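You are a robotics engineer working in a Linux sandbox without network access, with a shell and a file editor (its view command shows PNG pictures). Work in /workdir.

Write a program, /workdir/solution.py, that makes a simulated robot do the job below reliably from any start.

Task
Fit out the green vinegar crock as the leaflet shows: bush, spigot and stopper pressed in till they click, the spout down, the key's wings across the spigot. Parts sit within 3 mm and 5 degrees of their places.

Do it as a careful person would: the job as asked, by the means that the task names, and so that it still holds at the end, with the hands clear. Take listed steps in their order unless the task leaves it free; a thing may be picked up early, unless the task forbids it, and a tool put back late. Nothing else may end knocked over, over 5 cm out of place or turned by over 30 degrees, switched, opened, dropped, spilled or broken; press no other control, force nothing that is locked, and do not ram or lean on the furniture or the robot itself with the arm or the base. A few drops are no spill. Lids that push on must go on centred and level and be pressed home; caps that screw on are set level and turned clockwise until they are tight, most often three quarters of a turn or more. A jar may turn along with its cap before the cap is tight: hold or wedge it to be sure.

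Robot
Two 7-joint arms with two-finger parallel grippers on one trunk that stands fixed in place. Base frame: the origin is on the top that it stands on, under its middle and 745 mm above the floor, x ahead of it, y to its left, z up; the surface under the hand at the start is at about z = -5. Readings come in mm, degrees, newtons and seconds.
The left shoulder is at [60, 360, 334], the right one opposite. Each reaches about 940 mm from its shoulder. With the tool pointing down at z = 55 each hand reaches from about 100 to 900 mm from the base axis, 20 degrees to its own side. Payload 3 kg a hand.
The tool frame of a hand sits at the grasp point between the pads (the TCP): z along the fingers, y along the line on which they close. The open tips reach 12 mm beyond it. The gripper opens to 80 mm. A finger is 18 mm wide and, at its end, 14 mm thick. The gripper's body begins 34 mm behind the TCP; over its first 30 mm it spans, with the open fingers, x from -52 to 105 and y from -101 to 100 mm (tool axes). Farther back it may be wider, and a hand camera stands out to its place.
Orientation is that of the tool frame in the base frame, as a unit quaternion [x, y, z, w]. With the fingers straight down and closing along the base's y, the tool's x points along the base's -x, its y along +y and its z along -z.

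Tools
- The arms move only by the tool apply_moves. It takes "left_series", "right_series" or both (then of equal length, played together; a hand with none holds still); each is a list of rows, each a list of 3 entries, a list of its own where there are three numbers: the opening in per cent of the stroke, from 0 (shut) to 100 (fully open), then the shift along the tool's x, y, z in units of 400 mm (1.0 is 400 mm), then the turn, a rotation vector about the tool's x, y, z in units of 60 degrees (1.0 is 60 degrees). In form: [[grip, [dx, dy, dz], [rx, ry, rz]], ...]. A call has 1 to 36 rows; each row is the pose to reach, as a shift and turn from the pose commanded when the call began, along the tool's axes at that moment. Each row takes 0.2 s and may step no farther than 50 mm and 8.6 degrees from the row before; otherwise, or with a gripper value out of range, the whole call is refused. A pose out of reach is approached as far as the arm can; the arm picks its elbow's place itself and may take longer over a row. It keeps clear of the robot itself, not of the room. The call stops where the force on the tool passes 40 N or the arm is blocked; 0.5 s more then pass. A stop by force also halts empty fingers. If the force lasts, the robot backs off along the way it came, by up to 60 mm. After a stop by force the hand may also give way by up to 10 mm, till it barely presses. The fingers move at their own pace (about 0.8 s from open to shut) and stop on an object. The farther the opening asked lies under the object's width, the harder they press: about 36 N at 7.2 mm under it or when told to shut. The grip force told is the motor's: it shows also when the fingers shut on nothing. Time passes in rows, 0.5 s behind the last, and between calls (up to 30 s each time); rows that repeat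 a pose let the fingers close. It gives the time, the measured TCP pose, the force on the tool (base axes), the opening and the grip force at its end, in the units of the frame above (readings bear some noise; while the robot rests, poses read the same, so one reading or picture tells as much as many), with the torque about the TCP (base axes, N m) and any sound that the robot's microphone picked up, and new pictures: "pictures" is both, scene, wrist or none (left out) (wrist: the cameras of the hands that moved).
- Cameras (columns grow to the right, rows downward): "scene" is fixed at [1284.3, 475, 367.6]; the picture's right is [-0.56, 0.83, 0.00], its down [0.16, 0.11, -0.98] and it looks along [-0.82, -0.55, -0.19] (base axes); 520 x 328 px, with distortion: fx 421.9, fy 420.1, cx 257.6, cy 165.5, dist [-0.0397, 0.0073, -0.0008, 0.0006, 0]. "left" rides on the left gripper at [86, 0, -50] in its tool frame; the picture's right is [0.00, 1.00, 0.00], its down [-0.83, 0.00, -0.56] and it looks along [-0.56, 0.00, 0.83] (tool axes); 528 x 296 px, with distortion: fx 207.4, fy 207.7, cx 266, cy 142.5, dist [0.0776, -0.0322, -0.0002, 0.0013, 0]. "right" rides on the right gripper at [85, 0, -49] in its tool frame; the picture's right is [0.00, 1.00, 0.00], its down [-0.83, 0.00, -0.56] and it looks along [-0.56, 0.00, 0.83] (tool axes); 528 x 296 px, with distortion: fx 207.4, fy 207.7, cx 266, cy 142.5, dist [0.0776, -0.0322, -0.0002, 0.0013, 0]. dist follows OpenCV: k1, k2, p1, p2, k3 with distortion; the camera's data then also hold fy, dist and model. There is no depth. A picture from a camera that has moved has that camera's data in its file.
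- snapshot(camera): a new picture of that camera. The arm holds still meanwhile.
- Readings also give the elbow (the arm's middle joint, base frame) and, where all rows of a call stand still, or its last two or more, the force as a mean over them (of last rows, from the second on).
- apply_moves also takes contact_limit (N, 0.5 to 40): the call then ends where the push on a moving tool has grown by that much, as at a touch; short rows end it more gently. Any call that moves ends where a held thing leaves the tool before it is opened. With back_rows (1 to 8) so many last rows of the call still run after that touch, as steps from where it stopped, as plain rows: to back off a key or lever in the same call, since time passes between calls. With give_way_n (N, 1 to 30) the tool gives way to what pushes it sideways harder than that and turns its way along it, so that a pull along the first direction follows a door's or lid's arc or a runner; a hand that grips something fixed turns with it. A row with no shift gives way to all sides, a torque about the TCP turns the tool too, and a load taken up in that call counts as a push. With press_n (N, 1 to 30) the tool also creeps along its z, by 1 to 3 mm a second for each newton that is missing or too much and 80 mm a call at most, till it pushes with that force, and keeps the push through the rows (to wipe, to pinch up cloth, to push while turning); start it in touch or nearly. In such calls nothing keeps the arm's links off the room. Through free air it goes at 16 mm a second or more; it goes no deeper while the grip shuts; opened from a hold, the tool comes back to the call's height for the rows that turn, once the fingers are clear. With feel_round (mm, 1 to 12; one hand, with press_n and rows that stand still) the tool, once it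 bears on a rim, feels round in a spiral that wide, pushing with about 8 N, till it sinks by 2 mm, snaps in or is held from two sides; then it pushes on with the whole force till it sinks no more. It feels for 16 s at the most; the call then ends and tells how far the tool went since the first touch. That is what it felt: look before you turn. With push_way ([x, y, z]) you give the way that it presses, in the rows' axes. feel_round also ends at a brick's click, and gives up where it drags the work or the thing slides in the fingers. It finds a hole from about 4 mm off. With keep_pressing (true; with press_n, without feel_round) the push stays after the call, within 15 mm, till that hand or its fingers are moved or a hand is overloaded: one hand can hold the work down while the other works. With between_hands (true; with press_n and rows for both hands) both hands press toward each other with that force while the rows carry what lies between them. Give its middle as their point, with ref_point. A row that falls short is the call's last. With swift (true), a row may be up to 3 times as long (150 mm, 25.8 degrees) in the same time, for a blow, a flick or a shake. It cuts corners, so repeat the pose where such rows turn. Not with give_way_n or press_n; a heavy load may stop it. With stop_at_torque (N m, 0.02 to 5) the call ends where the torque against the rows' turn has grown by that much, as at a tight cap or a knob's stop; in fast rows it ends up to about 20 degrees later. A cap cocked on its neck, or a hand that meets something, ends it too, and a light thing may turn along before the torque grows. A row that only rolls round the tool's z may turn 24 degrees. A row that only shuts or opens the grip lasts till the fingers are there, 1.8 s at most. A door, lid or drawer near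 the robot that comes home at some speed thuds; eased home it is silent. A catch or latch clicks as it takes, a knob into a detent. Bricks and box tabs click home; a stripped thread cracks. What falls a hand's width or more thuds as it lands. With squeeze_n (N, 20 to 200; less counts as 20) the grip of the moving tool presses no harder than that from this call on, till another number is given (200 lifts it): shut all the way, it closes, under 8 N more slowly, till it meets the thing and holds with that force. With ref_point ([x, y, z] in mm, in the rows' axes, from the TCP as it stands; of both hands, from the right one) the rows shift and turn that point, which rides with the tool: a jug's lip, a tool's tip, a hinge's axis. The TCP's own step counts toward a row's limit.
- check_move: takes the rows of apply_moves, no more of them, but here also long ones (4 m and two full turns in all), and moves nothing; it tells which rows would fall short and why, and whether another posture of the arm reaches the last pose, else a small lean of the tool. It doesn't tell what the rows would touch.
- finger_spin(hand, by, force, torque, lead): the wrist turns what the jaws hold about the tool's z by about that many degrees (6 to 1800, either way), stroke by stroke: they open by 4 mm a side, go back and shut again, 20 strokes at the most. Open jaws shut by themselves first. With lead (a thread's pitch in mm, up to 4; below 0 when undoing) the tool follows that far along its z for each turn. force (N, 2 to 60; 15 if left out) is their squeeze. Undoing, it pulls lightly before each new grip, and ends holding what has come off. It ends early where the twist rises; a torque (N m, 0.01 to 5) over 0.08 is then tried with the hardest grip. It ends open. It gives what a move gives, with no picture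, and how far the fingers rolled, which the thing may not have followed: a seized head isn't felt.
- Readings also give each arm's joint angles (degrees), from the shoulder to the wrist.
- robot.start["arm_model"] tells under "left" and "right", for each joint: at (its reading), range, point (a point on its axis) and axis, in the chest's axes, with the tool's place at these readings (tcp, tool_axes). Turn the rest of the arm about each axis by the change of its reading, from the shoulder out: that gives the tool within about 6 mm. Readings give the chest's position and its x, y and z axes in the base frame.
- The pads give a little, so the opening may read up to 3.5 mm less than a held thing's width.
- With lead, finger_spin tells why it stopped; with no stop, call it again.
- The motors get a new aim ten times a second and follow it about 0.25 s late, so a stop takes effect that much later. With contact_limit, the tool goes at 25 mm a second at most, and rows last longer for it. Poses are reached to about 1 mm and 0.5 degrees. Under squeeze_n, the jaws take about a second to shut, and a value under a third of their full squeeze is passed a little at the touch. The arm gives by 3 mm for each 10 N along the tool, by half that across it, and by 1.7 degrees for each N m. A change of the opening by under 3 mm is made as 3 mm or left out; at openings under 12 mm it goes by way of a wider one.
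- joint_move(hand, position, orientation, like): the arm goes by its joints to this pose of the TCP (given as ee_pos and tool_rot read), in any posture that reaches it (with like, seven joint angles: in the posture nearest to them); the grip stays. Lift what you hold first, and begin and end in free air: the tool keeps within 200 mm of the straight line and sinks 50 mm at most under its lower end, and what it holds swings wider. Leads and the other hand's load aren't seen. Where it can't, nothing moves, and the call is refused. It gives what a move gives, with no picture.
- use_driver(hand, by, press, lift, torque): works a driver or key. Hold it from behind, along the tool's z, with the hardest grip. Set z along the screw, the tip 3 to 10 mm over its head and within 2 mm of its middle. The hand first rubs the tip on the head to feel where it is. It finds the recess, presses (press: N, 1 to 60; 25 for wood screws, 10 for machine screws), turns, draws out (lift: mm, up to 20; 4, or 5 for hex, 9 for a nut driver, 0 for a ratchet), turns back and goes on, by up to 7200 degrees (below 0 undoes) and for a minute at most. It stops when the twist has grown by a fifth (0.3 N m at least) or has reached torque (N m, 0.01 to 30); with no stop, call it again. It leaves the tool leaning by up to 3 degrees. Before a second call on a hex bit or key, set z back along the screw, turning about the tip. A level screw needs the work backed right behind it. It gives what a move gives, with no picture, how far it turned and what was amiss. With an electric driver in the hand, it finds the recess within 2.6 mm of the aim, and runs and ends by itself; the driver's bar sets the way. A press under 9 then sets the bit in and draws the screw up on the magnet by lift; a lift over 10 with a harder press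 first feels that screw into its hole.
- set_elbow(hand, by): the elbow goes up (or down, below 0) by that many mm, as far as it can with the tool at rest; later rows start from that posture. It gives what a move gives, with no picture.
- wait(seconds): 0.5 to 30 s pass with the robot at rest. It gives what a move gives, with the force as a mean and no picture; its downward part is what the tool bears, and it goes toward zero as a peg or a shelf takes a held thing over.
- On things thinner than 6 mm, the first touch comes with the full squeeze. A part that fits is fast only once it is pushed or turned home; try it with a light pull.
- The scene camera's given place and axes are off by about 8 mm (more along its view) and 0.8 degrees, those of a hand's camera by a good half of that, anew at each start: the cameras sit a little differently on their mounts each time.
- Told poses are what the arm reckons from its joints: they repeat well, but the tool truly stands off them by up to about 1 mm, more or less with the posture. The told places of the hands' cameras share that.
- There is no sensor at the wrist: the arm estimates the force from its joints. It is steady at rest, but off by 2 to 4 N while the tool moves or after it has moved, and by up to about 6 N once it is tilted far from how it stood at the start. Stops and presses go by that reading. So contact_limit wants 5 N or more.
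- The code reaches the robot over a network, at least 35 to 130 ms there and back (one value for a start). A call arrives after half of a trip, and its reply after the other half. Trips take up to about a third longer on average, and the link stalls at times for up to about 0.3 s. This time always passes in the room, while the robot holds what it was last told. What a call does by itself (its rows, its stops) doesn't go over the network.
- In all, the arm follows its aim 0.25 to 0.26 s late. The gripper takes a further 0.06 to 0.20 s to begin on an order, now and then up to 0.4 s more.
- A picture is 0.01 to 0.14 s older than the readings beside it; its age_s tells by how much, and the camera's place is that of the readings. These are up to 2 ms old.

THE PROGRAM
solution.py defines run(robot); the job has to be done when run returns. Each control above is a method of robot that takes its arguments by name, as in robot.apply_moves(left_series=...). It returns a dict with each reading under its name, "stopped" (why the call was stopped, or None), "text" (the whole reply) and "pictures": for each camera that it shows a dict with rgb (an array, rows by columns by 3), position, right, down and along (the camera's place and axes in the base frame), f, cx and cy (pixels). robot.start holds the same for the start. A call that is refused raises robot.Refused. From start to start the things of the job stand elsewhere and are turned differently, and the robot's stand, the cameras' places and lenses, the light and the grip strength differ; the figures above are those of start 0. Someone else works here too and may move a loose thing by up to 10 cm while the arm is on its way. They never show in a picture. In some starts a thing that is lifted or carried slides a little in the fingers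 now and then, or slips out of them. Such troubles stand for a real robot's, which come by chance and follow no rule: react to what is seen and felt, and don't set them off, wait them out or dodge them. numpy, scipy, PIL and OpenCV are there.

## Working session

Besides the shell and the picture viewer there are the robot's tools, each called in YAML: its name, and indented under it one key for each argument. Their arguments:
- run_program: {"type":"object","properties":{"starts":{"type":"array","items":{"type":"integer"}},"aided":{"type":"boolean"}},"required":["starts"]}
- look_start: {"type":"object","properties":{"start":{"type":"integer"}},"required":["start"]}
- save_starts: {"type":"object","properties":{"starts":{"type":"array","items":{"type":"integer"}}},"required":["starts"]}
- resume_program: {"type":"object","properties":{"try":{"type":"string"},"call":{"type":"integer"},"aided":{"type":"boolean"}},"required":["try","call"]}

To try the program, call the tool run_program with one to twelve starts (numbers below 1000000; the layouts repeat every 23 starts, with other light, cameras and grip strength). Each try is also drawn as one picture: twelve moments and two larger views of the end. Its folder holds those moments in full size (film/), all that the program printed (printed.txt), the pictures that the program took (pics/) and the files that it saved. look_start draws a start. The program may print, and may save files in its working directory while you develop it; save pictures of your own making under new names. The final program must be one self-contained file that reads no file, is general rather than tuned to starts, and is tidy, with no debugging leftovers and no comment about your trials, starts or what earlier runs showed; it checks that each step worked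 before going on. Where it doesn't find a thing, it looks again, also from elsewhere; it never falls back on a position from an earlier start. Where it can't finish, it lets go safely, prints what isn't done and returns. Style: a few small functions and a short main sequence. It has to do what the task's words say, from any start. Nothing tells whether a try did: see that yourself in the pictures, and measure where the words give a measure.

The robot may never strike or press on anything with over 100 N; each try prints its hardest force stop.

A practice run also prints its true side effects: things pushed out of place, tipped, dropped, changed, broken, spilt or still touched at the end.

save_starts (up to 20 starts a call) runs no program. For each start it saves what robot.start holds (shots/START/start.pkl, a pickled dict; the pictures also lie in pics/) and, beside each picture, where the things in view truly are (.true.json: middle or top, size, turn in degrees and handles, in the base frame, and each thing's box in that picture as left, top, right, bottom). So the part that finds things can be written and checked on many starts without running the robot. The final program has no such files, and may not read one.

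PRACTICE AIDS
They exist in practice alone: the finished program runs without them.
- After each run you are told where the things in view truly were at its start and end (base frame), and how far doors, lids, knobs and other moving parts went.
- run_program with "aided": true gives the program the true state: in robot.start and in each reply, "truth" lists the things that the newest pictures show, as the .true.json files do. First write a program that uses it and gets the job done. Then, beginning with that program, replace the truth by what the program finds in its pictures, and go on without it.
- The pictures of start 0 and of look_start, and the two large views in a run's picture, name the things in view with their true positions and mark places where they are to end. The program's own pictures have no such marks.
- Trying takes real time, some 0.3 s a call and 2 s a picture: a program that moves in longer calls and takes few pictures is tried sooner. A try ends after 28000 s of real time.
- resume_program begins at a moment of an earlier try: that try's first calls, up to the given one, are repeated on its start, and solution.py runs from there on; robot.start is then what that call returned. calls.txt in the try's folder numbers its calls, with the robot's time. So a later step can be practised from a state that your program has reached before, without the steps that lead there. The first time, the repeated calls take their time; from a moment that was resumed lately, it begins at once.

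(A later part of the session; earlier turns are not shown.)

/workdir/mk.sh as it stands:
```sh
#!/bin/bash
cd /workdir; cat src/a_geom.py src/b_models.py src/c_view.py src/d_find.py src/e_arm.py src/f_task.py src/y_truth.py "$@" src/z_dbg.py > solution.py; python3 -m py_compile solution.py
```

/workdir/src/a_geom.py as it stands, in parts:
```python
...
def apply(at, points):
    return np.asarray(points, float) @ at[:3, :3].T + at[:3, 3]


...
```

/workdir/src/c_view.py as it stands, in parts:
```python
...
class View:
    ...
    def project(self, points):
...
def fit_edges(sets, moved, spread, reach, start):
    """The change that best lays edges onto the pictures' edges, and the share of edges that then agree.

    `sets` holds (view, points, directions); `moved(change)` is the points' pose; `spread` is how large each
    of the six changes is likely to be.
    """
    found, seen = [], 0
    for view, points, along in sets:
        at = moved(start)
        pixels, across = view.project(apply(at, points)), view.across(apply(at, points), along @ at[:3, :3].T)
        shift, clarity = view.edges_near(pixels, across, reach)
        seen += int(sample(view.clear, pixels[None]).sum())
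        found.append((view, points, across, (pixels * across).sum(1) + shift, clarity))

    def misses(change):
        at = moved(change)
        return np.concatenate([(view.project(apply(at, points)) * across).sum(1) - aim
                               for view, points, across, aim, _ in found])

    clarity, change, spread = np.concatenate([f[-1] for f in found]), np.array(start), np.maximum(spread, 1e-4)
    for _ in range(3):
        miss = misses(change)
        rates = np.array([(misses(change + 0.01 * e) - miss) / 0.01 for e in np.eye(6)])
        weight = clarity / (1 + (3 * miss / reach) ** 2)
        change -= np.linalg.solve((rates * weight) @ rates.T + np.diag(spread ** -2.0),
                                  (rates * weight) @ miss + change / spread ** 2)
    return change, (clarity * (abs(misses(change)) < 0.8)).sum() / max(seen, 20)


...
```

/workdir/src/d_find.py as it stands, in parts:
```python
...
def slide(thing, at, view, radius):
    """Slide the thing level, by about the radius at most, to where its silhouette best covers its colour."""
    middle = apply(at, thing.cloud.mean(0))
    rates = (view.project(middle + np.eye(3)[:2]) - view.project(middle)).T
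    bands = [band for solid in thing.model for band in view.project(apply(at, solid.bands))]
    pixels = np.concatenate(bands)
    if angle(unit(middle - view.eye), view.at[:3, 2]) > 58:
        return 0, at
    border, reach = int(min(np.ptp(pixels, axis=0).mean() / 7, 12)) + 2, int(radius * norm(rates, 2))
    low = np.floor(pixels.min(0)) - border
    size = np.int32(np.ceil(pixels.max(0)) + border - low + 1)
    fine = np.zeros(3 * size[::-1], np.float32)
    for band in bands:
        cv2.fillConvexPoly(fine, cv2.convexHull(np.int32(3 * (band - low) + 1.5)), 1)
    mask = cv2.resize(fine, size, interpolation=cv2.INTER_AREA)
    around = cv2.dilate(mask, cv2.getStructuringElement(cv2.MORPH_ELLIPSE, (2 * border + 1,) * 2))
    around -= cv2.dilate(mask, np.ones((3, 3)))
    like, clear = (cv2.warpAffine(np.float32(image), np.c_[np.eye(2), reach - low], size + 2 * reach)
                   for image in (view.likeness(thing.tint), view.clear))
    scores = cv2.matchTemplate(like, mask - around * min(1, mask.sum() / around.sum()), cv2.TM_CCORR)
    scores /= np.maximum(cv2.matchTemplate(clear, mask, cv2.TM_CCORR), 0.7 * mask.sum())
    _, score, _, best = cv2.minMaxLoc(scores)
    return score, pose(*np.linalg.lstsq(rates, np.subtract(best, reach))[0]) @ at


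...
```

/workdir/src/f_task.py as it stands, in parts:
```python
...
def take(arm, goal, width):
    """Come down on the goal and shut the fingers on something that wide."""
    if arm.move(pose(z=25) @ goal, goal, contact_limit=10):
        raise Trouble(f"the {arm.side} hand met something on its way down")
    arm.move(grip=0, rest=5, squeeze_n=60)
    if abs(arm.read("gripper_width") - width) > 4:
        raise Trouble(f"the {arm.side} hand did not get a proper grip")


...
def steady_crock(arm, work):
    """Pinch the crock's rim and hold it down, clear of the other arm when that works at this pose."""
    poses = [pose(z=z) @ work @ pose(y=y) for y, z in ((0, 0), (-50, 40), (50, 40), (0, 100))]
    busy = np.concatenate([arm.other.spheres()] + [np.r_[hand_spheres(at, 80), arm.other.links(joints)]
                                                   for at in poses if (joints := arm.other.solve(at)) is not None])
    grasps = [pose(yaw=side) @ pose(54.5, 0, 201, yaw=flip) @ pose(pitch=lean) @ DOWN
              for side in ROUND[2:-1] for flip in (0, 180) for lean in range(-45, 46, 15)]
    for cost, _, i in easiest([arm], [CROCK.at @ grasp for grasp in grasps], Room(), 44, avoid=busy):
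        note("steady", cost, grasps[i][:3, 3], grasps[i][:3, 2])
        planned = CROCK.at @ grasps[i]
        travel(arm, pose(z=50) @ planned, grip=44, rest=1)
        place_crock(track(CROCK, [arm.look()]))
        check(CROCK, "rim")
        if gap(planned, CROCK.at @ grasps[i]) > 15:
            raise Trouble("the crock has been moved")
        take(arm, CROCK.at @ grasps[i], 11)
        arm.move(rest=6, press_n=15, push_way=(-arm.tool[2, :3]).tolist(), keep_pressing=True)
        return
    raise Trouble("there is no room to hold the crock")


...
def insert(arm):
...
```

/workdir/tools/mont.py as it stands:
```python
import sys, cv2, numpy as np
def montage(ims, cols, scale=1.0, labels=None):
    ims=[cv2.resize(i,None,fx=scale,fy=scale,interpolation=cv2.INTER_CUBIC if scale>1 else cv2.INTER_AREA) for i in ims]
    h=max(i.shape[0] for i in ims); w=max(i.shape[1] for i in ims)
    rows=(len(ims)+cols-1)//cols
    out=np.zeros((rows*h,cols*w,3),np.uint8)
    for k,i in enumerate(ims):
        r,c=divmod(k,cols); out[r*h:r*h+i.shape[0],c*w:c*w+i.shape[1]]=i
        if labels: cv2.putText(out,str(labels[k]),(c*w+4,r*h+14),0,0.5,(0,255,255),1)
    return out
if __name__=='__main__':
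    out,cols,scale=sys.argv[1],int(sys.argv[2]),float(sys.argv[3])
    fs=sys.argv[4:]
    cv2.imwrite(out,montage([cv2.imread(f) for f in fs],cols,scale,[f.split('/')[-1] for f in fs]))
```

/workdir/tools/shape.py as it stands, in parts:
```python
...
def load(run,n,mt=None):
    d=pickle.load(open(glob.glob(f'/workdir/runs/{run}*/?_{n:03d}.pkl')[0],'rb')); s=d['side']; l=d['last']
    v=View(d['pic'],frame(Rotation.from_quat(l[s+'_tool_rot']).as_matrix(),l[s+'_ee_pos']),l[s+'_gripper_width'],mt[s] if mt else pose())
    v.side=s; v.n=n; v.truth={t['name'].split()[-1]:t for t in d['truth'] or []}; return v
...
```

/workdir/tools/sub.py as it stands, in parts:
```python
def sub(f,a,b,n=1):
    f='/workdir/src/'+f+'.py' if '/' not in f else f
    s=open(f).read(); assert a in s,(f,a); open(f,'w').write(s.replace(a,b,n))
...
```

```bash
cd /workdir && cat src/y_truth.py src/z_dbg.py tools/sub.py tools/shape.py tools/pk.py; ls runs tools
```

```text
def true_pose(name,t,z0=None):
    c=t['centre']
    if name=='crock': return pose(*c[:2],t['foot_top_z'][0],yaw=t['yaw']-90)@pose(-8.5)
    if name=='board': return pose(*c[:2],t['foot_top_z'][0]+12,yaw=t['yaw']-90)
    if name=='bush': return pose(*c,yaw=t['yaw']-90)@pose(1,pitch=90)
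    if name=='spigot': return pose(*c,yaw=t['yaw']-90)@pose(-20.5,0,3.4,pitch=90)
    return pose(*c[:2],t['foot_top_z'][0],yaw=t['yaw']-90 if name=='key' else 0)
def check(thing,label,*more,at=None,look=None):
    if look is not None and _spy.truth: look.look()
    at=thing.at if at is None else at
    if at is None: return note('CHECK',label,thing.name,'none')
    if thing.name not in _spy.fresh: return note('CHECK',label,thing.name,'at',at[:3,3],*more)
    t=_spy.truth[thing.name]; mid={'crock':[7.5,0,105],'bush':[0,0,-1],'spigot':[3.4,0,20.5],'key':[0,0,22],'grate':[0,0,26],'lid':[0,0,20],'cup':[0,0,32],'stopper':[0,0,18.5]}[thing.name]
    e=apply(at,mid)-t['centre']; yaw=heading(at[:3,2] if thing.name in('bush','spigot') else at[:3,0])
    note('CHECK',label,thing.name,'err',e.round(1),*(['yaw',round((yaw-t['yaw']+180)%180-90,1)] if thing.name in('crock','bush','spigot','key') else []),'tilt',t['tilt'],*more)

# ---- development harness (never part of the final program)
import pickle as _pk, traceback as _tb, re as _re
class _Spy:
    def __init__(s, r): s.r=r; s.start=r.start; s.Refused=r.Refused; s.n=0; s.log=open('log.txt','w'); s.truth={}; s.see(r.start); s.last=r.start
    def see(s, rep):
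        if rep.get('truth') or not hasattr(s,'fresh'): s.fresh=[t['name'].split()[-1] for t in rep.get('truth') or []]
        for t in rep.get('truth') or []: s.truth[t['name'].split()[-1]]=t
    def __getattr__(s, name):
        f=getattr(s.r,name)
        def call(**k):
            rep=f(**k); s.n+=1; s.see(rep)
            side='left' if 'left_series' in k or 'left' in (k.get('hand'),k.get('camera')) else 'right'
            o={a:(np.round(b,2).tolist() if isinstance(b,list) else b) for a,b in k.items() if 'series' not in a}
            line=f'{s.n} {name} {side} {o}'
            if side+'_ee_pos' in rep:
                s.last=rep
                line+=f" t={rep['t']} p={rep[side+'_ee_pos']} F={rep[side+'_wrist_force']} w={rep[side+'_gripper_width']}/{rep[side+'_gripper_force']} q={np.round(rep[side+'_joint angles']).astype(int).tolist()}"
            extra=[l for l in rep['text'].split('\n') if not _re.match(r't:|left_|right_|chest|taken|\w+ joints allow',l)]
            s.log.write(line+' '+' | '.join(extra)+'\n'); s.log.flush()
            if name=='snapshot':
                _pk.dump(dict(pic=rep['pictures'][k['camera']],truth=rep.get('truth'),side=side,last={a:b for a,b in s.last.items() if a not in('pictures','truth')}),open(f'{side[0]}_{s.n:03d}.pkl','wb'))
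            return rep
        return call
def note(*a):
    _spy.log.write('# '+' '.join(str(np.round(x,2)) if isinstance(x,(np.ndarray,float,np.floating)) else str(x) for x in a)+'\n'); _spy.log.flush()
_run=run
def run(robot):
    global _spy
    _spy=_Spy(robot)
    np.set_printoptions(suppress=True,linewidth=200)
    try: _run(_spy)
    except Exception: print(_tb.format_exc()[-900:])
def sub(f,a,b,n=1):
    f='/workdir/src/'+f+'.py' if '/' not in f else f
    s=open(f).read(); assert a in s,(f,a); open(f,'w').write(s.replace(a,b,n))
def swap(f,start,end,new):
    f='/workdir/src/'+f+'.py' if '/' not in f else f
    s=open(f).read(); a=s.index(start); b=s.index(end,a+1) if end else len(s); open(f,'w').write(s[:a]+new+s[b:])
import sys,pickle,glob; sys.path.insert(0,'/workdir/tools')
from mont import montage
note=print
for f in ('a_geom','b_models','c_view','d_find','e_arm','y_truth'): exec(open(f'/workdir/src/{f}.py').read())
def mount(x): return frame(Rotation.from_rotvec(x[3:],degrees=True).as_matrix(),x[:3])
def oldview(n,x,run='005_start2'):
    d=pickle.load(open(f'/workdir/runs/{run}/{n}.pkl','rb')); return View(d['pic'],frame(d['pose'][1],d['pose'][0]),80,mount(np.array(x)))
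def draw(v,items,size=330,pad=8):
    P=[]
    for model,at in items:
        p,a=outline(model,at,v.eye,[i for i in items if i[0] is not model]); P.append(v.project(apply(at,p)))
    lo=P[0].min(0).clip(0,[528,296]); hi=P[0].max(0).clip(0,[528,296]); c=(lo+hi)/2; h=(hi-lo).max()/2+pad; s=size/2/h
    M=np.array([[s,0,size/2-s*c[0]],[0,s,size/2-s*c[1]]])
    im=cv2.warpAffine(np.ascontiguousarray(v.lens['rgb'][:,:,::-1]),M,(size,size),flags=cv2.INTER_CUBIC); im=(255*(im/255.)**0.7).astype(np.uint8)
    for q in np.concatenate(P): cv2.circle(im,tuple(int(t) for t in np.round((q.clip(-999,999)@M[:,:2].T+M[:,2])*8)),6,(255,0,255),-1,cv2.LINE_AA,3)
    return im
def shapefit(build,par,views,free,reaches=(5,3,2,1.5,1.5),prior=3):
    """build(par)->(model, pose or list of poses per view)"""
    par=dict(par)
    for reach in reaches:
        def ed(par):
            m,at=build(par); E=np.concatenate([s.edges for s in m]); return m,(at if isinstance(at,list) else [at]*len(views)),E
        m,ats,E=ed(par); D=[]
        for k in free:
            for e in (1e-3,-1e-3,1e-5):
                m2,a2,E2=ed({**par,k:par[k]+e})
                if len(E2)==len(E): break
            D.append((a2,E2,e))
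        from scipy.spatial import cKDTree
        tree=cKDTree(E[:,0]); J=[];r=[];w=[]
        for i,v in enumerate(views):
            at=ats[i]; p,a=outline(m,at,v.eye); idx=tree.query(p)[1]; W=apply(at,p); px=v.project(W); n=v.across(W,a@at[:3,:3].T)
            off,cl=v.edges_near(px,n,reach); r.append(off); w.append(cl)
            J.append(np.array([((v.project(apply(a2[i],E2[idx,0]))-px)*n).sum(1)/e for a2,E2,e in D]).T)
        J=np.concatenate(J);r=np.concatenate(r);w=np.concatenate(w)
        s=least_squares(lambda x:np.r_[w*(J@x-r),x/prior],np.zeros(len(free)),loss='cauchy',f_scale=reach/3)
        for k,d in zip(free,s.x): par[k]+=d
    print({k:round(float(par[k]),1) for k in free},'med',np.median(abs(r[w>0.5])).round(2))
    return par
def load(run,n,mt=None):
    d=pickle.load(open(glob.glob(f'/workdir/runs/{run}*/?_{n:03d}.pkl')[0],'rb')); s=d['side']; l=d['last']
    v=View(d['pic'],frame(Rotation.from_quat(l[s+'_tool_rot']).as_matrix(),l[s+'_ee_pos']),l[s+'_gripper_width'],mt[s] if mt else pose())
    v.side=s; v.n=n; v.truth={t['name'].split()[-1]:t for t in d['truth'] or []}; return v
import json
def startview(s,h):
    d=pickle.load(open(f'/workdir/shots/{s}/start.pkl','rb')); a=(d['pictures'][h],frame(Rotation.from_quat(d[h+'_tool_rot']).as_matrix(),d[h+'_ee_pos']),d[h+'_gripper_width'])
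    v=View(*a,find_mount([a])); v.truth={t['name'].split()[-1]:t for t in json.load(open(f'/workdir/shots/{s}/pics/000_{h}.true.json'))['things']}; return v
np.set_printoptions(suppress=True,precision=2,linewidth=200)
import pickle,cv2,sys,glob,numpy as np
sys.path.insert(0,'/workdir/tools')
from mont import montage
if __name__=='__main__':
    out,cols,scale=sys.argv[1],int(sys.argv[2]),float(sys.argv[3]); x0,x1,y0,y1=map(int,sys.argv[4].split(','))
    fs=sys.argv[5:]
    cv2.imwrite(out,montage([pickle.load(open(f,'rb'))['pic']['rgb'][y0:y1,x0:x1,::-1].copy() for f in fs],cols,scale,[f.split('/')[-1][:-4] for f in fs]))
runs:
002_start1
004_start0
005_start2
006_start3
007_start4
008_start3

tools:
ba.py
m1.py
m2.py
m3.py
m4.py
m5.py
m6.py
mont.py
pk.py
shape.py
sub.py
truths.py
```

```bash
cd /workdir && python3 - <<'E'
import sys; sys.path.insert(0,'tools')
from sub import *
sub('c_view','np.array(start), np.maximum','np.array(start, float), np.maximum')
E
./mk.sh
```

```text
(no output)
```

run_program:
  starts: [3]
  aided: true

```text
start 3: the program ran to its end; ended at 87 s after 32 calls; force stops 1, the hardest at 55 N; side effects: crock is still touched; crock bush is still touched; picture: runs/009_start3/film.png
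truly, at the start (base frame, mm): spigot key middle [631.0, 295.0, 27.0], turned 114.0 degrees; round wooden grate middle [326.0, -362.0, 31.0], turned 0.0 degrees; stoneware lid middle [493.0, 315.0, 25.0], turned -11.0 degrees; filling cup middle [417.0, -389.0, 37.0], turned -79.0 degrees; cork bush middle [561.0, -264.0, 27.0], turned 83.0 degrees; boxwood spigot middle [622.0, 141.0, 34.0], turned 83.0 degrees; knobbed stopper middle [420.0, 180.0, 24.0], turned -144.0 degrees; stoneware crock middle [470.0, -51.0, 110.0], turned 83.0 degrees; leaflet middle [229.0, 221.0, 126.0], turned 77.0 degrees
truly, at the end (base frame, mm): spigot key middle [631.0, 295.0, 27.0], turned 114.0 degrees; round wooden grate middle [326.0, -362.0, 31.0], turned 0.0 degrees; stoneware lid middle [493.0, 315.0, 25.0], turned -11.0 degrees; filling cup middle [417.0, -389.0, 37.0], turned -79.0 degrees; cork bush middle [561.0, -265.0, 77.0], turned 82.0 degrees; boxwood spigot middle [622.0, 141.0, 34.0], turned 83.0 degrees; knobbed stopper middle [420.0, 180.0, 24.0], turned -144.0 degrees; stoneware crock middle [469.0, -51.0, 110.0], turned 83.0 degrees; crock parts board middle [530.0, -59.0, 16.0], turned 83.0 degrees; brown carton left bottom flap middle [535.0, -170.0, -219.0], turned to 0.0 degrees (shut 90.0, open 0.0); wrapped nougat bar middle [519.0, -420.0, -201.0], turned 84.0 degrees; leaflet middle [229.0, 221.0, 126.0], turned 77.0 degrees; brown carton front bottom flap middle [544.0, -136.0, -225.0], turned to 0.0 degrees (shut 90.0, open 0.0); gift goods board middle [420.0, -407.0, -221.0], turned 83.0 degrees; brown carton back bottom flap middle [563.0, 13.0, -216.0], turned to 0.0 degrees (shut 90.0, open 0.0); brown carton right bottom flap middle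 [563.0, 48.0, -222.0], turned to -0.0 degrees (shut 90.0, open 0.0)
truly, parts that move: brown carton left bottom flap turns from 90 (shut) to 0 (open) degrees: 0 at the start, 0 to 0 on the way, 0 at the end; brown carton front bottom flap turns from 90 (shut) to 0 (open) degrees: 0 at the start, 0 to 0 on the way, 0 at the end; brown carton back bottom flap turns from 90 (shut) to 0 (open) degrees: 0 at the start, 0 to 0 on the way, 0 at the end; brown carton right bottom flap turns from 90 (shut) to 0 (open) degrees: -0 at the start, -0 to -0 on the way, -0 at the end
Traceback (most recent call last):
  File "solution.py", line 915, in run
    try: _run(_spy)
         ~~~~^^^^^^
  File "solution.py", line 866, in run
    insert(pick(part, arms))
    ~~~~~~^^^^^^^^^^^^^^^^^^
  File "solution.py", line 842, in insert
    steady_crock(arm.other, goals[turn])
    ~~~~~~~~~~~~^^^^^^^^^^^^^^^^^^^^^^^^
  File "solution.py", line 780, in steady_crock
    take(arm, CROCK.at @ grasps[i], 11)
    ~~~~^^^^^^^^^^^^^^^^^^^^^^^^^^^^^^^
  File "solution.py", line 749, in take
    raise Trouble(f"the {arm.side} hand met something on its way down")
<run_path>.Trouble: the left hand met something on its way down
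```

```bash
cd /workdir && cut -c1-330 runs/009*/log.txt
```

```text
1 apply_moves left {} t=1.6 p=[419.4, 198.2, 459.9] F=[0.0, -1.2, 0.7] w=80.1/0.0 q=[8, -12, 9, 111, 10, 108, 18] 
2 snapshot left {'camera': 'left'} 
# mount [-0.97  4.77  9.49  0.    0.    0.21] 0.91
3 apply_moves right {} t=3.5 p=[420.1, -198.3, 460.4] F=[0.6, -0.8, -1.5] w=80.1/0.0 q=[15, -12, 4, 111, 10, 107, 19] 
4 snapshot right {'camera': 'right'} 
# mount [ 5.45 -3.04 10.4   0.    0.    0.32] 0.49
# board 0.52
# crock 1.49
# travel right 1 188.86
5 apply_moves right {} t=12.7 p=[440.6, -576.1, 429.0] F=[0.9, 0.4, 0.6] w=80.1/0.0 q=[-4, -24, -22, 127, -9, 76, -22] 
6 apply_moves right {} t=13.7 p=[440.6, -575.9, 430.2] F=[0.5, 0.0, 0.0] w=80.1/0.0 q=[-4, -24, -21, 127, -9, 76, -22] 
7 joint_move right {'hand': 'right', 'position': [439.9, -576.32, 430.0], 'like': [-35.51, -22.3, 5.03, 127.37, 1.98, 74.87, -31.37], 'orientation': [0.0, 1.0, 0.0, 0.0]} t=15.3 p=[439.3, -576.4, 430.0] F=[-0.3, -0.4, -0.7] w=80.1/0.1 q=[-34, -22, 4, 127, 1, 75, -31] 
# travel left 1 197.16
8 apply_moves left {} t=18.9 p=[564.3, 215.8, 281.8] F=[2.4, -1.6, 1.8] w=80.1/0.0 q=[3, 4, 6, 121, 24, 66, 57] 
9 snapshot left {'camera': 'left'} 
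# mount [-1.08  4.88  9.4   0.    0.    0.17] 0.92
# travel left 1 190.54
10 apply_moves left {} t=23.1 p=[440.6, 575.5, 430.2] F=[0.3, -1.2, 1.7] w=80.1/0.1 q=[-12, -23, -14, 127, -6, 75, -24] 
11 joint_move left {'hand': 'left', 'position': [439.9, 575.68, 430.0], 'like': [-33.73, -22.29, 3.53, 127.41, 1.38, 74.84, -30.82], 'orientation': [0.0, 1.0, 0.0, 0.0]} t=24.5 p=[439.7, 575.6, 429.9] F=[-0.1, -0.1, 2.1] w=80.1/0.1 q=[-33, -22, 3, 128, 1, 75, -31] 
# travel right 1 77.38
12 apply_moves right {} t=30.1 p=[506.9, -63.5, 304.9] F=[1.0, -1.9, -0.7] w=80.1/0.0 q=[6, -1, 28, 124, -4, 56, -105] 
13 apply_moves right {} t=31.1 p=[504.2, -64.8, 303.7] F=[1.4, -0.6, 0.5] w=80.1/0.1 q=[6, -2, 28, 125, -4, 55, -105] 
14 snapshot right {'camera': 'right'} 
# mount [ 4.65 -2.81 11.18  0.   -0.    0.07] 0.76
# track crock 0.62 0.66
# CHECK close crock err [-2.  -0.2  0.9] yaw -0.3 tilt 90 0.66
# travel right 1 73.36
15 apply_moves right {} t=39.6 p=[510.3, -263.3, 282.8] F=[-1.0, -0.7, -0.1] w=80.1/0.0 q=[-14, -11, 20, 138, 22, 57, 14] 
16 apply_moves right {} t=43.6 p=[493.7, -332.4, 279.0] F=[2.5, -0.7, -0.9] w=80.1/0.0 q=[-21, -14, 16, 143, 34, 58, 64] 
17 apply_moves right {} t=44.6 p=[493.0, -331.8, 280.3] F=[0.9, -1.7, -1.6] w=80.1/0.0 q=[-22, -15, 17, 143, 33, 58, 65] 
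18 snapshot right {'camera': 'right'} 
# mount [ 4.55 -2.85 11.11  0.   -0.    0.04] 0.73
# find lid 1.69
# CHECK survey lid err [-0.7 -1.4  0.9] tilt 0
# find grate 1.36
# CHECK survey grate err [-1.5 -1.5  0.9] tilt 0
# find cup 1.55
# CHECK survey cup err [-0.4 -1.2  0.9] tilt 0
# find spigot 1.67
# CHECK survey spigot err [-0.5 -0.4  0.5] yaw -0.5 tilt 90
# find stopper 1.23
# CHECK survey stopper err [-0.8  0.   0.4] tilt 0
# find bush 1.52
# CHECK survey bush err [-0.1 -1.   0.9] yaw -0.5 tilt 90
# find key 1.37
# CHECK survey key err [ 0.3 -1.   0.9] yaw 0.5 tilt 0
# ===== bush
# plan bush 137.39 right 70.0
# travel right 1 86.85
19 apply_moves right {} t=59.9 p=[542.2, -297.5, 218.7] F=[0.0, -1.6, -0.9] w=80.1/0.0 q=[-13, 5, 15, 130, 18, 59, -54] 
20 apply_moves right {} t=67.5 p=[575.6, -265.8, 105.7] F=[0.9, 1.3, 0.9] w=80.1/0.0 q=[-18, 28, 28, 117, -8, 57, -158] 
21 apply_moves right {} t=68.5 p=[576.3, -266.6, 104.7] F=[-0.3, 1.8, 0.9] w=80.1/0.0 q=[-18, 29, 28, 117, -9, 57, -158] 
22 snapshot right {'camera': 'right'} 
# mount [ 4.6  -2.83 11.17  0.   -0.    0.02] 0.73
# track bush 0.82 0.73
# CHECK hover bush err [ 1.  -0.4  0.9] yaw -0.5 tilt 90
23 apply_moves right {} t=71.0 p=[576.4, -266.6, 70.4] F=[0.7, -0.9, 1.1] w=55.9/0.0 q=[-17, 33, 26, 116, -11, 54, -157] 
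24 snapshot right {'camera': 'right'} 
# track bush 0.73 0.69
# CHECK near bush err [ 0.7 -0.5  0.9] yaw -0.4 tilt 90
25 apply_moves right {'contact_limit': 10} t=73.4 p=[576.4, -267.0, 30.5] F=[2.0, 1.0, 0.7] w=55.9/0.1 q=[-16, 38, 24, 115, -13, 50, -155] 
26 apply_moves right {'squeeze_n': 60} t=75.4 p=[576.5, -266.8, 30.5] F=[2.0, 1.1, 0.8] w=30.9/41.1 q=[-16, 38, 24, 115, -13, 50, -155] 
27 snapshot right {'camera': 'right'} 
# held closed [ 0.55 -0.28  0.65] [0.05 0.72 0.13] 0.7
# CHECK in hand bush err [ 0.8 -0.8  1.1] yaw 0.3 tilt 90
28 apply_moves right {} t=77.1 p=[576.6, -266.7, 80.4] F=[-1.0, -1.5, -0.7] w=30.9/41.2 q=[-18, 32, 27, 116, -10, 55, -156] 
# steady 91.74 [-47.2   27.25 201.  ] [ 0.43 -0.25 -0.87]
# travel left 1 33.65
29 apply_moves left {} t=83.4 p=[419.8, -18.4, 259.5] F=[2.8, 1.2, 0.1] w=43.9/0.0 q=[0, -9, 48, 150, 2, 6, 10] 
30 apply_moves left {} t=84.4 p=[417.5, -17.1, 256.6] F=[2.9, 1.1, 0.4] w=43.9/0.0 q=[1, -8, 48, 150, 3, 6, 9] 
31 snapshot left {'camera': 'left'} 
# mount [-1.1   4.92  9.43  0.    0.    0.19] 0.85
# track crock 0.84 0.52
# CHECK rim crock err [-3.4  1.5  0.9] yaw -0.3 tilt 90
32 apply_moves left {'contact_limit': 10} t=87.2 p=[415.3, -16.7, 229.0] F=[-1.4, 2.9, 4.7] w=43.9/0.1 q=[-16, -4, 61, 151, -15, 2, 23] stops so far: 1, the hardest at 55 N | stopped in row 2 (left hand): the force on the tool passed its limit at 55 N (the readings are from after the stop); the commanded pose is now the measured
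```

View /workdir/runs/009_start3/film.png

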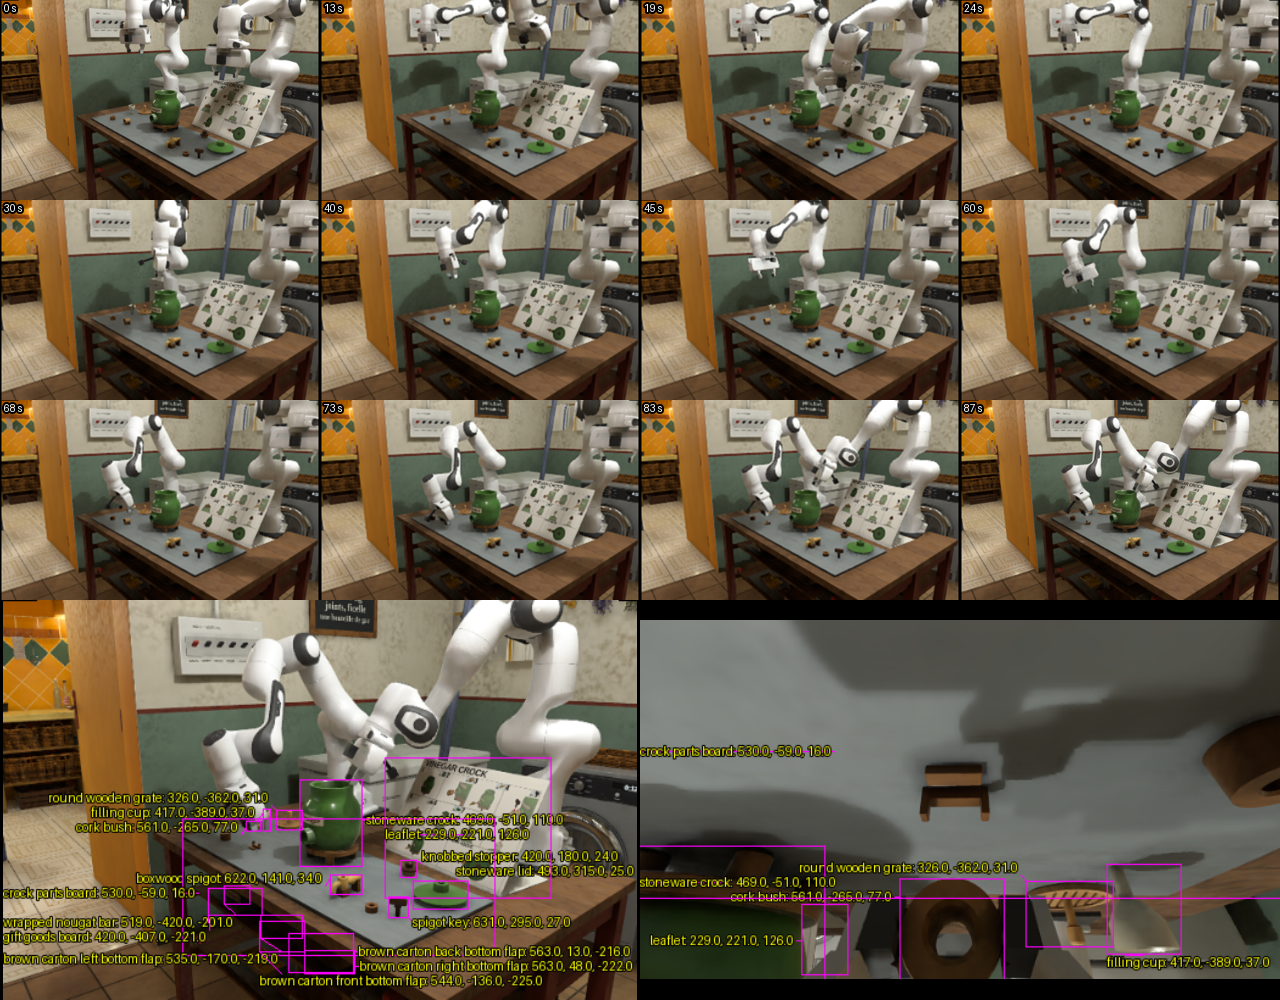

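```bash
cd /workdir && python3 - <<'E'
import sys; sys.path.insert(0,'tools')
from sub import *
sub('f_task','for flip in (0, 180) for lean','for flip in (90, 270) for lean')
sub('f_task','goal, contact_limit=10):','goal, step=3, contact_limit=8):')
E
./mk.sh; python3 - <<'E'
import pickle
d=pickle.load(open('/workdir/shots/3/start.pkl','rb'))
print(d['arm_model']['left']['range'])
E
```

```text
[[-164.0, 164.0], [-99.0, 99.0], [-164.0, 164.0], [6.0, 174.0], [-164.0, 164.0], [-33.0, 179.0], [-209.0, 119.0]]
```

run_program:
  starts: [3]
  aided: true

```text
start 3: the program ran to its end; ended at 106 s after 44 calls; force stops 0; side effects: crock is still touched; crock bush is still touched; picture: runs/010_start3/film.png
truly, at the start (base frame, mm): spigot key middle [631.0, 295.0, 27.0], turned 114.0 degrees; round wooden grate middle [326.0, -362.0, 31.0], turned 0.0 degrees; stoneware lid middle [493.0, 315.0, 25.0], turned -11.0 degrees; filling cup middle [417.0, -389.0, 37.0], turned -79.0 degrees; cork bush middle [561.0, -264.0, 27.0], turned 83.0 degrees; boxwood spigot middle [622.0, 141.0, 34.0], turned 83.0 degrees; knobbed stopper middle [420.0, 180.0, 24.0], turned -144.0 degrees; stoneware crock middle [470.0, -51.0, 110.0], turned 83.0 degrees; leaflet middle [229.0, 221.0, 126.0], turned 77.0 degrees
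truly, at the end (base frame, mm): spigot key middle [631.0, 295.0, 27.0], turned 114.0 degrees; round wooden grate middle [326.0, -362.0, 31.0], turned 0.0 degrees; stoneware lid middle [493.0, 315.0, 25.0], turned -11.0 degrees; filling cup middle [417.0, -389.0, 37.0], turned -79.0 degrees; cork bush middle [582.0, -64.0, 120.0], turned 83.0 degrees; boxwood spigot middle [622.0, 141.0, 34.0], turned 83.0 degrees; knobbed stopper middle [420.0, 180.0, 24.0], turned -144.0 degrees; stoneware crock middle [470.0, -51.0, 110.0], turned 83.0 degrees; crock parts board middle [530.0, -59.0, 16.0], turned 83.0 degrees; leaflet middle [229.0, 221.0, 126.0], turned 77.0 degrees; brown carton back bottom flap middle [563.0, 13.0, -216.0], turned to 0.0 degrees (shut 90.0, open 0.0); brown carton front bottom flap middle [544.0, -136.0, -225.0], turned to 0.0 degrees (shut 90.0, open 0.0); brown carton left bottom flap middle [535.0, -170.0, -219.0], turned to 0.0 degrees (shut 90.0, open 0.0); brown carton right bottom flap middle [563.0, 48.0, -222.0], turned to -0.0 degrees (shut 90.0, open 0.0)
truly, parts that move: brown carton left bottom flap turns from 90 (shut) to 0 (open) degrees: 0 at the start, 0 to 0 on the way, 0 at the end; brown carton front bottom flap turns from 90 (shut) to 0 (open) degrees: 0 at the start, 0 to 0 on the way, 0 at the end; brown carton back bottom flap turns from 90 (shut) to 0 (open) degrees: 0 at the start, 0 to 0 on the way, 0 at the end; brown carton right bottom flap turns from 90 (shut) to 0 (open) degrees: -0 at the start, -0 to -0 on the way, -0 at the end
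e_crock(track(CROCK, views))
                ~~~~~^^^^^^^^^^^^^^
  File "solution.py", line 440, in track
    at = find_crock(views) if thing is CROCK else find_part(thing, views)
         ~~~~~~~~~~^^^^^^^
  File "solution.py", line 407, in find_crock
    at, sure = find(CROCK, views, [frame(BOARD.at[:3, :3], [0, 0, BOARD.at[2, 3]])], spots, 120, [9, 9, 3, 0, 0, 0])
               ~~~~^^^^^^^^^^^^^^^^^^^^^^^^^^^^^^^^^^^^^^^^^^^^^^^^^^^^^^^^^^^^^^^^^^^^^^^^^^^^^^^^^^^^^^^^^^^^^^^^^
  File "solution.py", line 383, in find
    tries += [(*slide(thing, pose(*spot) @ rest, view, radius), view) for rest in rests]
                ~~~~~^^^^^^^^^^^^^^^^^^^^^^^^^^^^^^^^^^^^^^^^^
  File "solution.py", line 364, in slide
    fine = np.zeros(3 * size[::-1], np.float32)
numpy._core._exceptions._ArrayMemoryError: Unable to allocate 23.4 GiB for an array with shape (88797, 70734) and data type float32
```

```bash
cd /workdir && sed -n '/^28 /,$p' runs/010*/log.txt | cut -c1-330; ls runs/010*/*.pkl; python3 tools/pk.py v/a.png 2 1.2 0,528,0,296 $(ls runs/010*/*.pkl | grep -E '_0(3|4)')
```

```text
28 snapshot right {'camera': 'right'} 
# held closed [0.61 0.21 0.62] [-0.03  0.54 -0.09] 0.66
# CHECK in hand bush err [0.7 0.  1.1] yaw -0.2 tilt 90
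29 apply_moves right {} t=79.7 p=[575.8, -266.7, 80.2] F=[0.4, -1.3, -2.1] w=31.2/41.4 q=[-18, 32, 27, 117, -11, 55, -156] 
30 apply_moves right {} t=80.7 p=[576.8, -265.5, 81.3] F=[-0.6, -1.5, -1.3] w=31.2/40.8 q=[-18, 32, 28, 116, -11, 55, -156] 
# steady 113.02 [  0.   54.5 201. ] [ 0.5  -0.   -0.87]
# travel left 1 42.85
31 apply_moves left {} t=86.9 p=[467.0, 3.7, 257.6] F=[1.1, 0.7, -0.1] w=43.9/0.1 q=[-20, -5, 61, 141, -38, 21, 68] 
32 apply_moves left {} t=88.0 p=[467.0, 3.7, 256.7] F=[0.7, -0.1, 0.4] w=43.9/0.2 q=[-20, -5, 61, 141, -39, 20, 69] 
33 snapshot left {'camera': 'left'} 
# mount [-1.18  4.93  9.47  0.    0.    0.22] 0.84
# track crock 0.41 0.47
# CHECK rim crock err [-3.3  1.1  0.8] yaw -0.1 tilt 90
34 apply_moves left {'contact_limit': 8} t=92.8 p=[466.4, 5.3, 206.8] F=[1.0, 0.8, 1.0] w=43.9/0.1 q=[-21, 10, 62, 138, -68, 25, 90] 
35 apply_moves left {'squeeze_n': 60} t=94.8 p=[465.8, 4.8, 206.7] F=[-0.7, -1.6, 0.8] w=11.7/41.1 q=[-21, 10, 62, 138, -68, 24, 91] 
36 apply_moves left {'press_n': 15, 'push_way': [0.5, 0.01, 0.87], 'keep_pressing': True} t=96.7 p=[465.8, 4.8, 206.6] F=[-3.3, 3.8, 15.5] w=11.7/41.1 q=[-21, 10, 61, 138, -68, 24, 91] 
# travel right 2 33.05
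37 apply_moves right {} t=99.7 p=[596.9, -65.1, 123.6] F=[-0.2, 0.7, -0.9] w=30.9/41.2 q=[14, 51, 25, 75, -25, 94, -124] 
38 apply_moves right {} t=100.7 p=[596.8, -65.3, 122.4] F=[-0.2, 0.0, -2.0] w=30.9/41.2 q=[14, 51, 25, 75, -25, 95, -124] 
39 apply_moves right {} t=102.0 p=[592.2, -107.9, 147.5] F=[1.4, 0.2, -1.6] w=30.9/41.2 q=[10, 44, 26, 84, -25, 93, -126] 
40 snapshot right {'camera': 'right'} 
41 apply_moves right {} t=103.7 p=[602.4, -22.0, 98.1] F=[1.5, -0.1, -0.9] w=30.9/40.8 q=[20, 60, 24, 62, -25, 98, -123] 
42 snapshot right {'camera': 'right'} 
43 apply_moves right {} t=104.8 p=[596.3, -64.3, 122.4] F=[0.8, -0.4, -0.5] w=30.9/40.8 q=[14, 51, 25, 75, -25, 95, -124] 
44 apply_moves right {} t=105.8 p=[598.1, -64.7, 122.9] F=[0.1, -0.1, 0.0] w=30.9/41.3 q=[15, 51, 25, 74, -25, 95, -124] 
# held aim [0.22 0.17 0.62] [-0.07  0.12 -0.19] 0.75
# held aim [ 0.2  -0.18  0.31] [ 0.1  -0.6   0.26] 0.74
# CHECK in hand bush err [ 1.2 -0.   0.9] yaw -0.1 tilt 91
# track crock 0.15 0.47
runs/010_start3/l_002.pkl
runs/010_start3/l_010.pkl
runs/010_start3/l_033.pkl
runs/010_start3/r_004.pkl
runs/010_start3/r_016.pkl
runs/010_start3/r_020.pkl
runs/010_start3/r_023.pkl
runs/010_start3/r_025.pkl
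runs/010_start3/r_028.pkl
runs/010_start3/r_040.pkl
runs/010_start3/r_042.pkl
```

View /workdir/v/a.png

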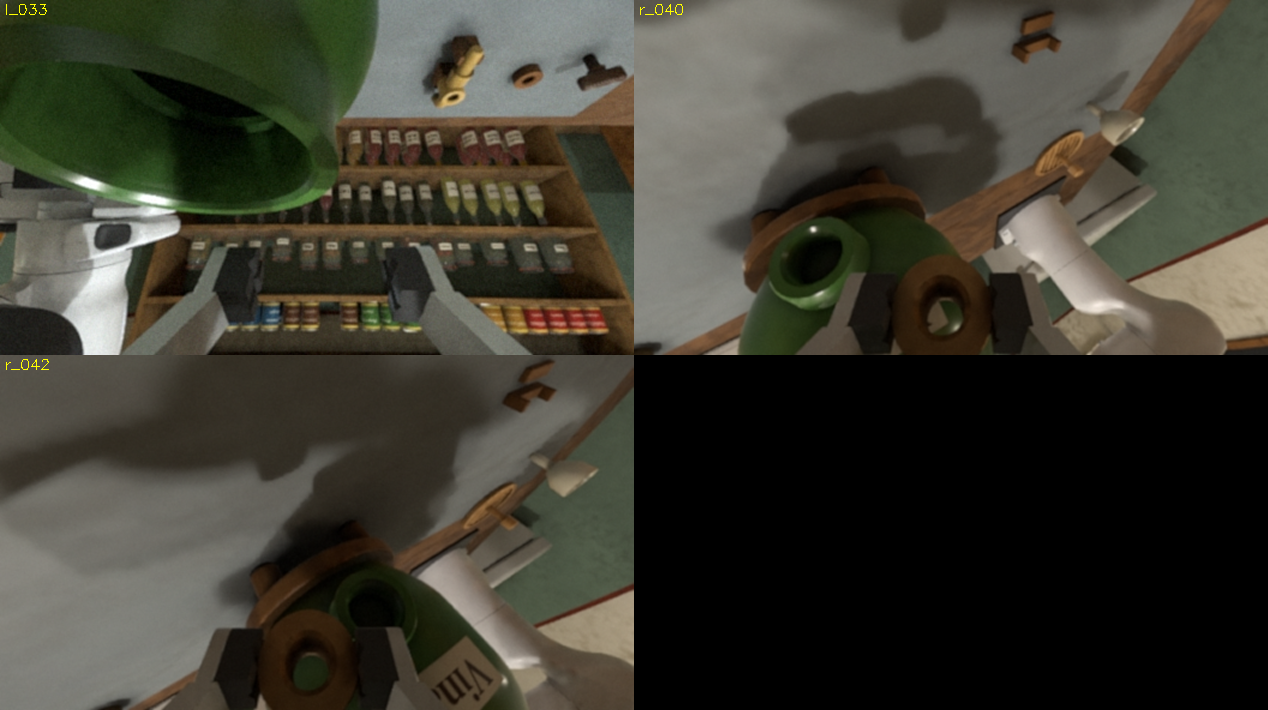

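View /workdir/runs/010_start3/film.png

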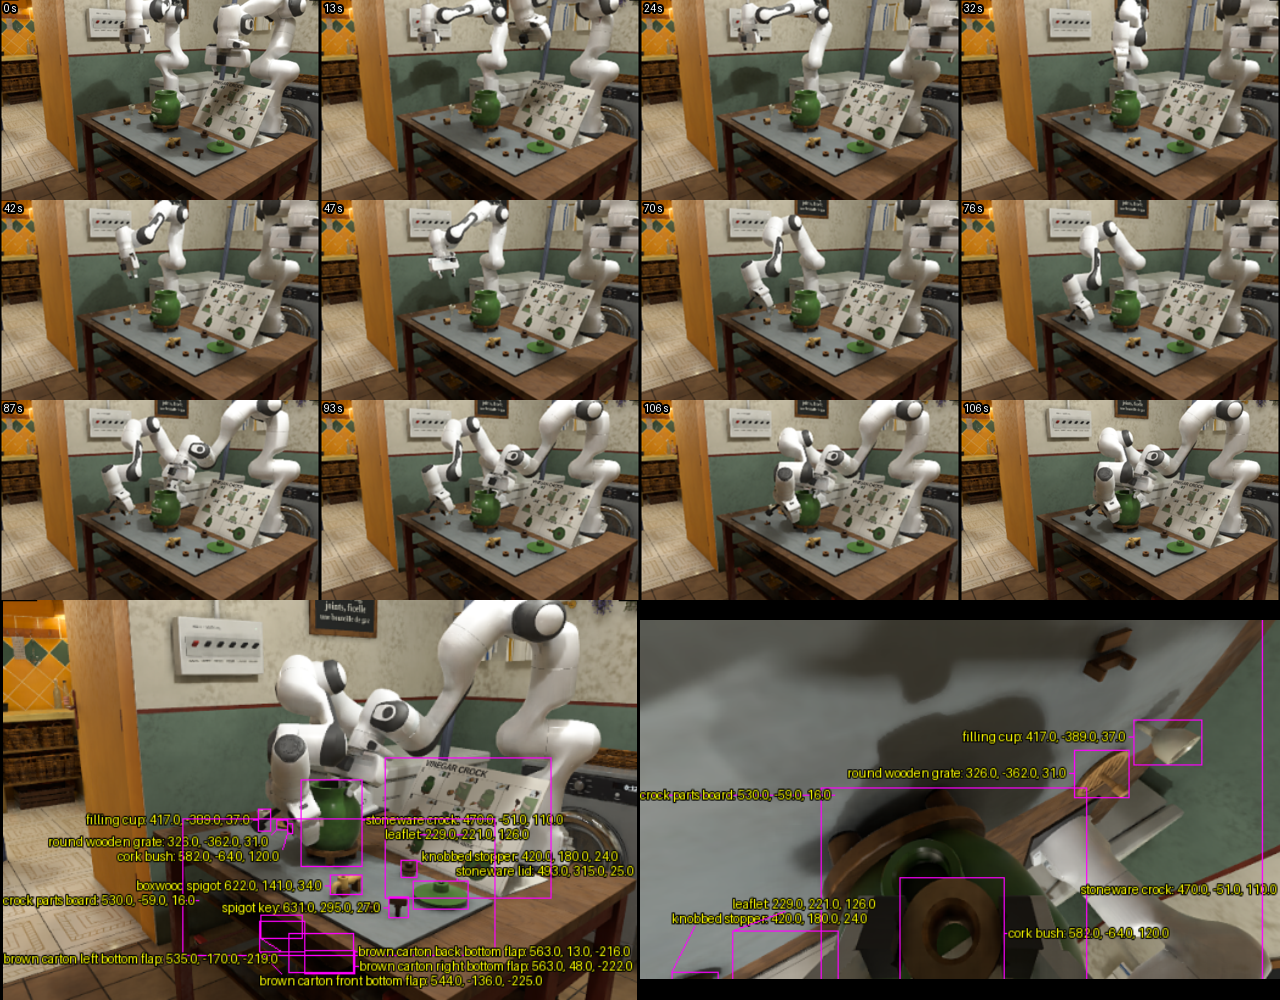

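```bash
cd /workdir && python3 - <<'E'
import sys; sys.path.insert(0,'tools')
from sub import *
sub('d_find','view.project(apply(at, solid.bands))]','view.project(apply(at, solid.bands)).clip(-200, 700)]')
sub('d_find','0.7 * mask.sum())','min(0.7 * mask.sum(), 4000))')
E
./mk.sh
```

```text
(no output)
```

run_program:
  starts: [3]
  aided: true

```text
start 3: the program ran to its end; ended at 126 s after 55 calls; force stops 0; side effects: none; picture: runs/011_start3/film.png
truly, at the start (base frame, mm): spigot key middle [631.0, 295.0, 27.0], turned 114.0 degrees; round wooden grate middle [326.0, -362.0, 31.0], turned 0.0 degrees; stoneware lid middle [493.0, 315.0, 25.0], turned -11.0 degrees; filling cup middle [417.0, -389.0, 37.0], turned -79.0 degrees; cork bush middle [561.0, -264.0, 27.0], turned 83.0 degrees; boxwood spigot middle [622.0, 141.0, 34.0], turned 83.0 degrees; knobbed stopper middle [420.0, 180.0, 24.0], turned -144.0 degrees; stoneware crock middle [470.0, -51.0, 110.0], turned 83.0 degrees; leaflet middle [229.0, 221.0, 126.0], turned 77.0 degrees
truly, at the end (base frame, mm): spigot key middle [631.0, 295.0, 27.0], turned 114.0 degrees; round wooden grate middle [326.0, -362.0, 31.0], turned 0.0 degrees; stoneware lid middle [493.0, 315.0, 25.0], turned -11.0 degrees; filling cup middle [417.0, -389.0, 37.0], turned -79.0 degrees; cork bush middle [557.0, -62.0, 85.0], turned 83.0 degrees; boxwood spigot middle [622.0, 141.0, 34.0], turned 83.0 degrees; knobbed stopper middle [420.0, 180.0, 24.0], turned -144.0 degrees; stoneware crock middle [470.0, -51.0, 110.0], turned 83.0 degrees; crock parts board middle [530.0, -59.0, 16.0], turned 83.0 degrees; brown carton back bottom flap middle [563.0, 13.0, -216.0], turned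 to 0.0 degrees (shut 90.0, open 0.0); brown carton front bottom flap middle [544.0, -136.0, -225.0], turned to 0.0 degrees (shut 90.0, open 0.0); brown carton left bottom flap middle [535.0, -170.0, -219.0], turned to 0.0 degrees (shut 90.0, open 0.0); leaflet middle [229.0, 221.0, 126.0], turned 77.0 degrees; brown carton right bottom flap middle [563.0, 48.0, -222.0], turned to -0.0 degrees (shut 90.0, open 0.0)
truly, parts that move: brown carton left bottom flap turns from 90 (shut) to 0 (open) degrees: 0 at the start, 0 to 0 on the way, 0 at the end; brown carton front bottom flap turns from 90 (shut) to 0 (open) degrees: 0 at the start, 0 to 0 on the way, 0 at the end; brown carton back bottom flap turns from 90 (shut) to 0 (open) degrees: 0 at the start, 0 to 0 on the way, 0 at the end; brown carton right bottom flap turns from 90 (shut) to 0 (open) degrees: -0 at the start, -0 to -0 on the way, -0 at the end
Traceback (most recent call last):
  File "solution.py", line 915, in run
    try: _run(_spy)
         ~~~~^^^^^^
  File "solution.py", line 866, in run
    insert(pick(part, arms))
    ~~~~~~^^^^^^^^^^^^^^^^^^
  File "solution.py", line 850, in insert
    park(arm.other)
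    ~~~~^^^^^^^^^^^
  File "solution.py", line 649, in park
    travel(arm, home)
    ~~~~~~^^^^^^^^^^^
  File "solution.py", line 642, in travel
    arm.reach(*way, **options)
    ~~~~~~~~~^^^^^^^^^^^^^^^^^
  File "solution.py", line 575, in reach
    raise Trouble(stopped or f"the {self.side} hand fell short by {gap(self.tool, goals[-1]):.0f} mm")
<run_path>.Trouble: the left hand fell short by 589 mm
```

```bash
cd /workdir && ./lg 011 | sed -n '/steady/,$p'
```

```text
# steady 112.32 [ 0. 54.5 201. ] [ 0.5 -0. -0.87]
# travel left 1 42.74
# mount [-1.11 4.94 9.45 0. 0. 0.21] 0.86
# track crock 0.72 0.51
# rim crock err [-3.6 0.9 0.7] yaw -0.1 tilt 90
# travel right 2 33.07
# held aim [-0.35 -0.39 0.23] [0.02 0.99 0.06] 0.78
# held aim [-0.19 -0.1 -0.37] [ 0.12 -0.41 0.32] 0.77
# in hand bush err [ 1.1 -0.1 0.7] yaw -0.1 tilt 90
# track crock 0.68 0.5
# aim crock err [-0.7 0.2 0.7] yaw -0.5 tilt 90
# before bush err [ 0.6 0.2 -0.2] yaw -0.1 tilt 90
46 right {'contact_limit': 7} t=110.9 p=[572.7, -63.1, 87.4] F=[-0.5, -0.8, -1.5] w=30.9/41.3 q=[14, 51, 25, 81, -25, 89, -122] heard: snap | stopped in row 9 (right hand): TOUCH
# short [ 0.79 0.03 -0.35] [-0.39 -0.86 -1.5 ]
# short [ 0.79 0.03 -0.35] [-0.39 -0.86 -1.5 ]
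# travel left 7 14.61
55 left {} t=125.9 p=[465.3, 4.0, 292.5] F=[0.7, 0.8, -1.6] w=80.1/0.1 q=[-12, -12, 55, 141, -22, 23, 55] left hand out of reach, approached as far as the arm can: row 1 (row 1: the arm would meet the other arm; short by 12.0 mm and 0.0 degrees)
```

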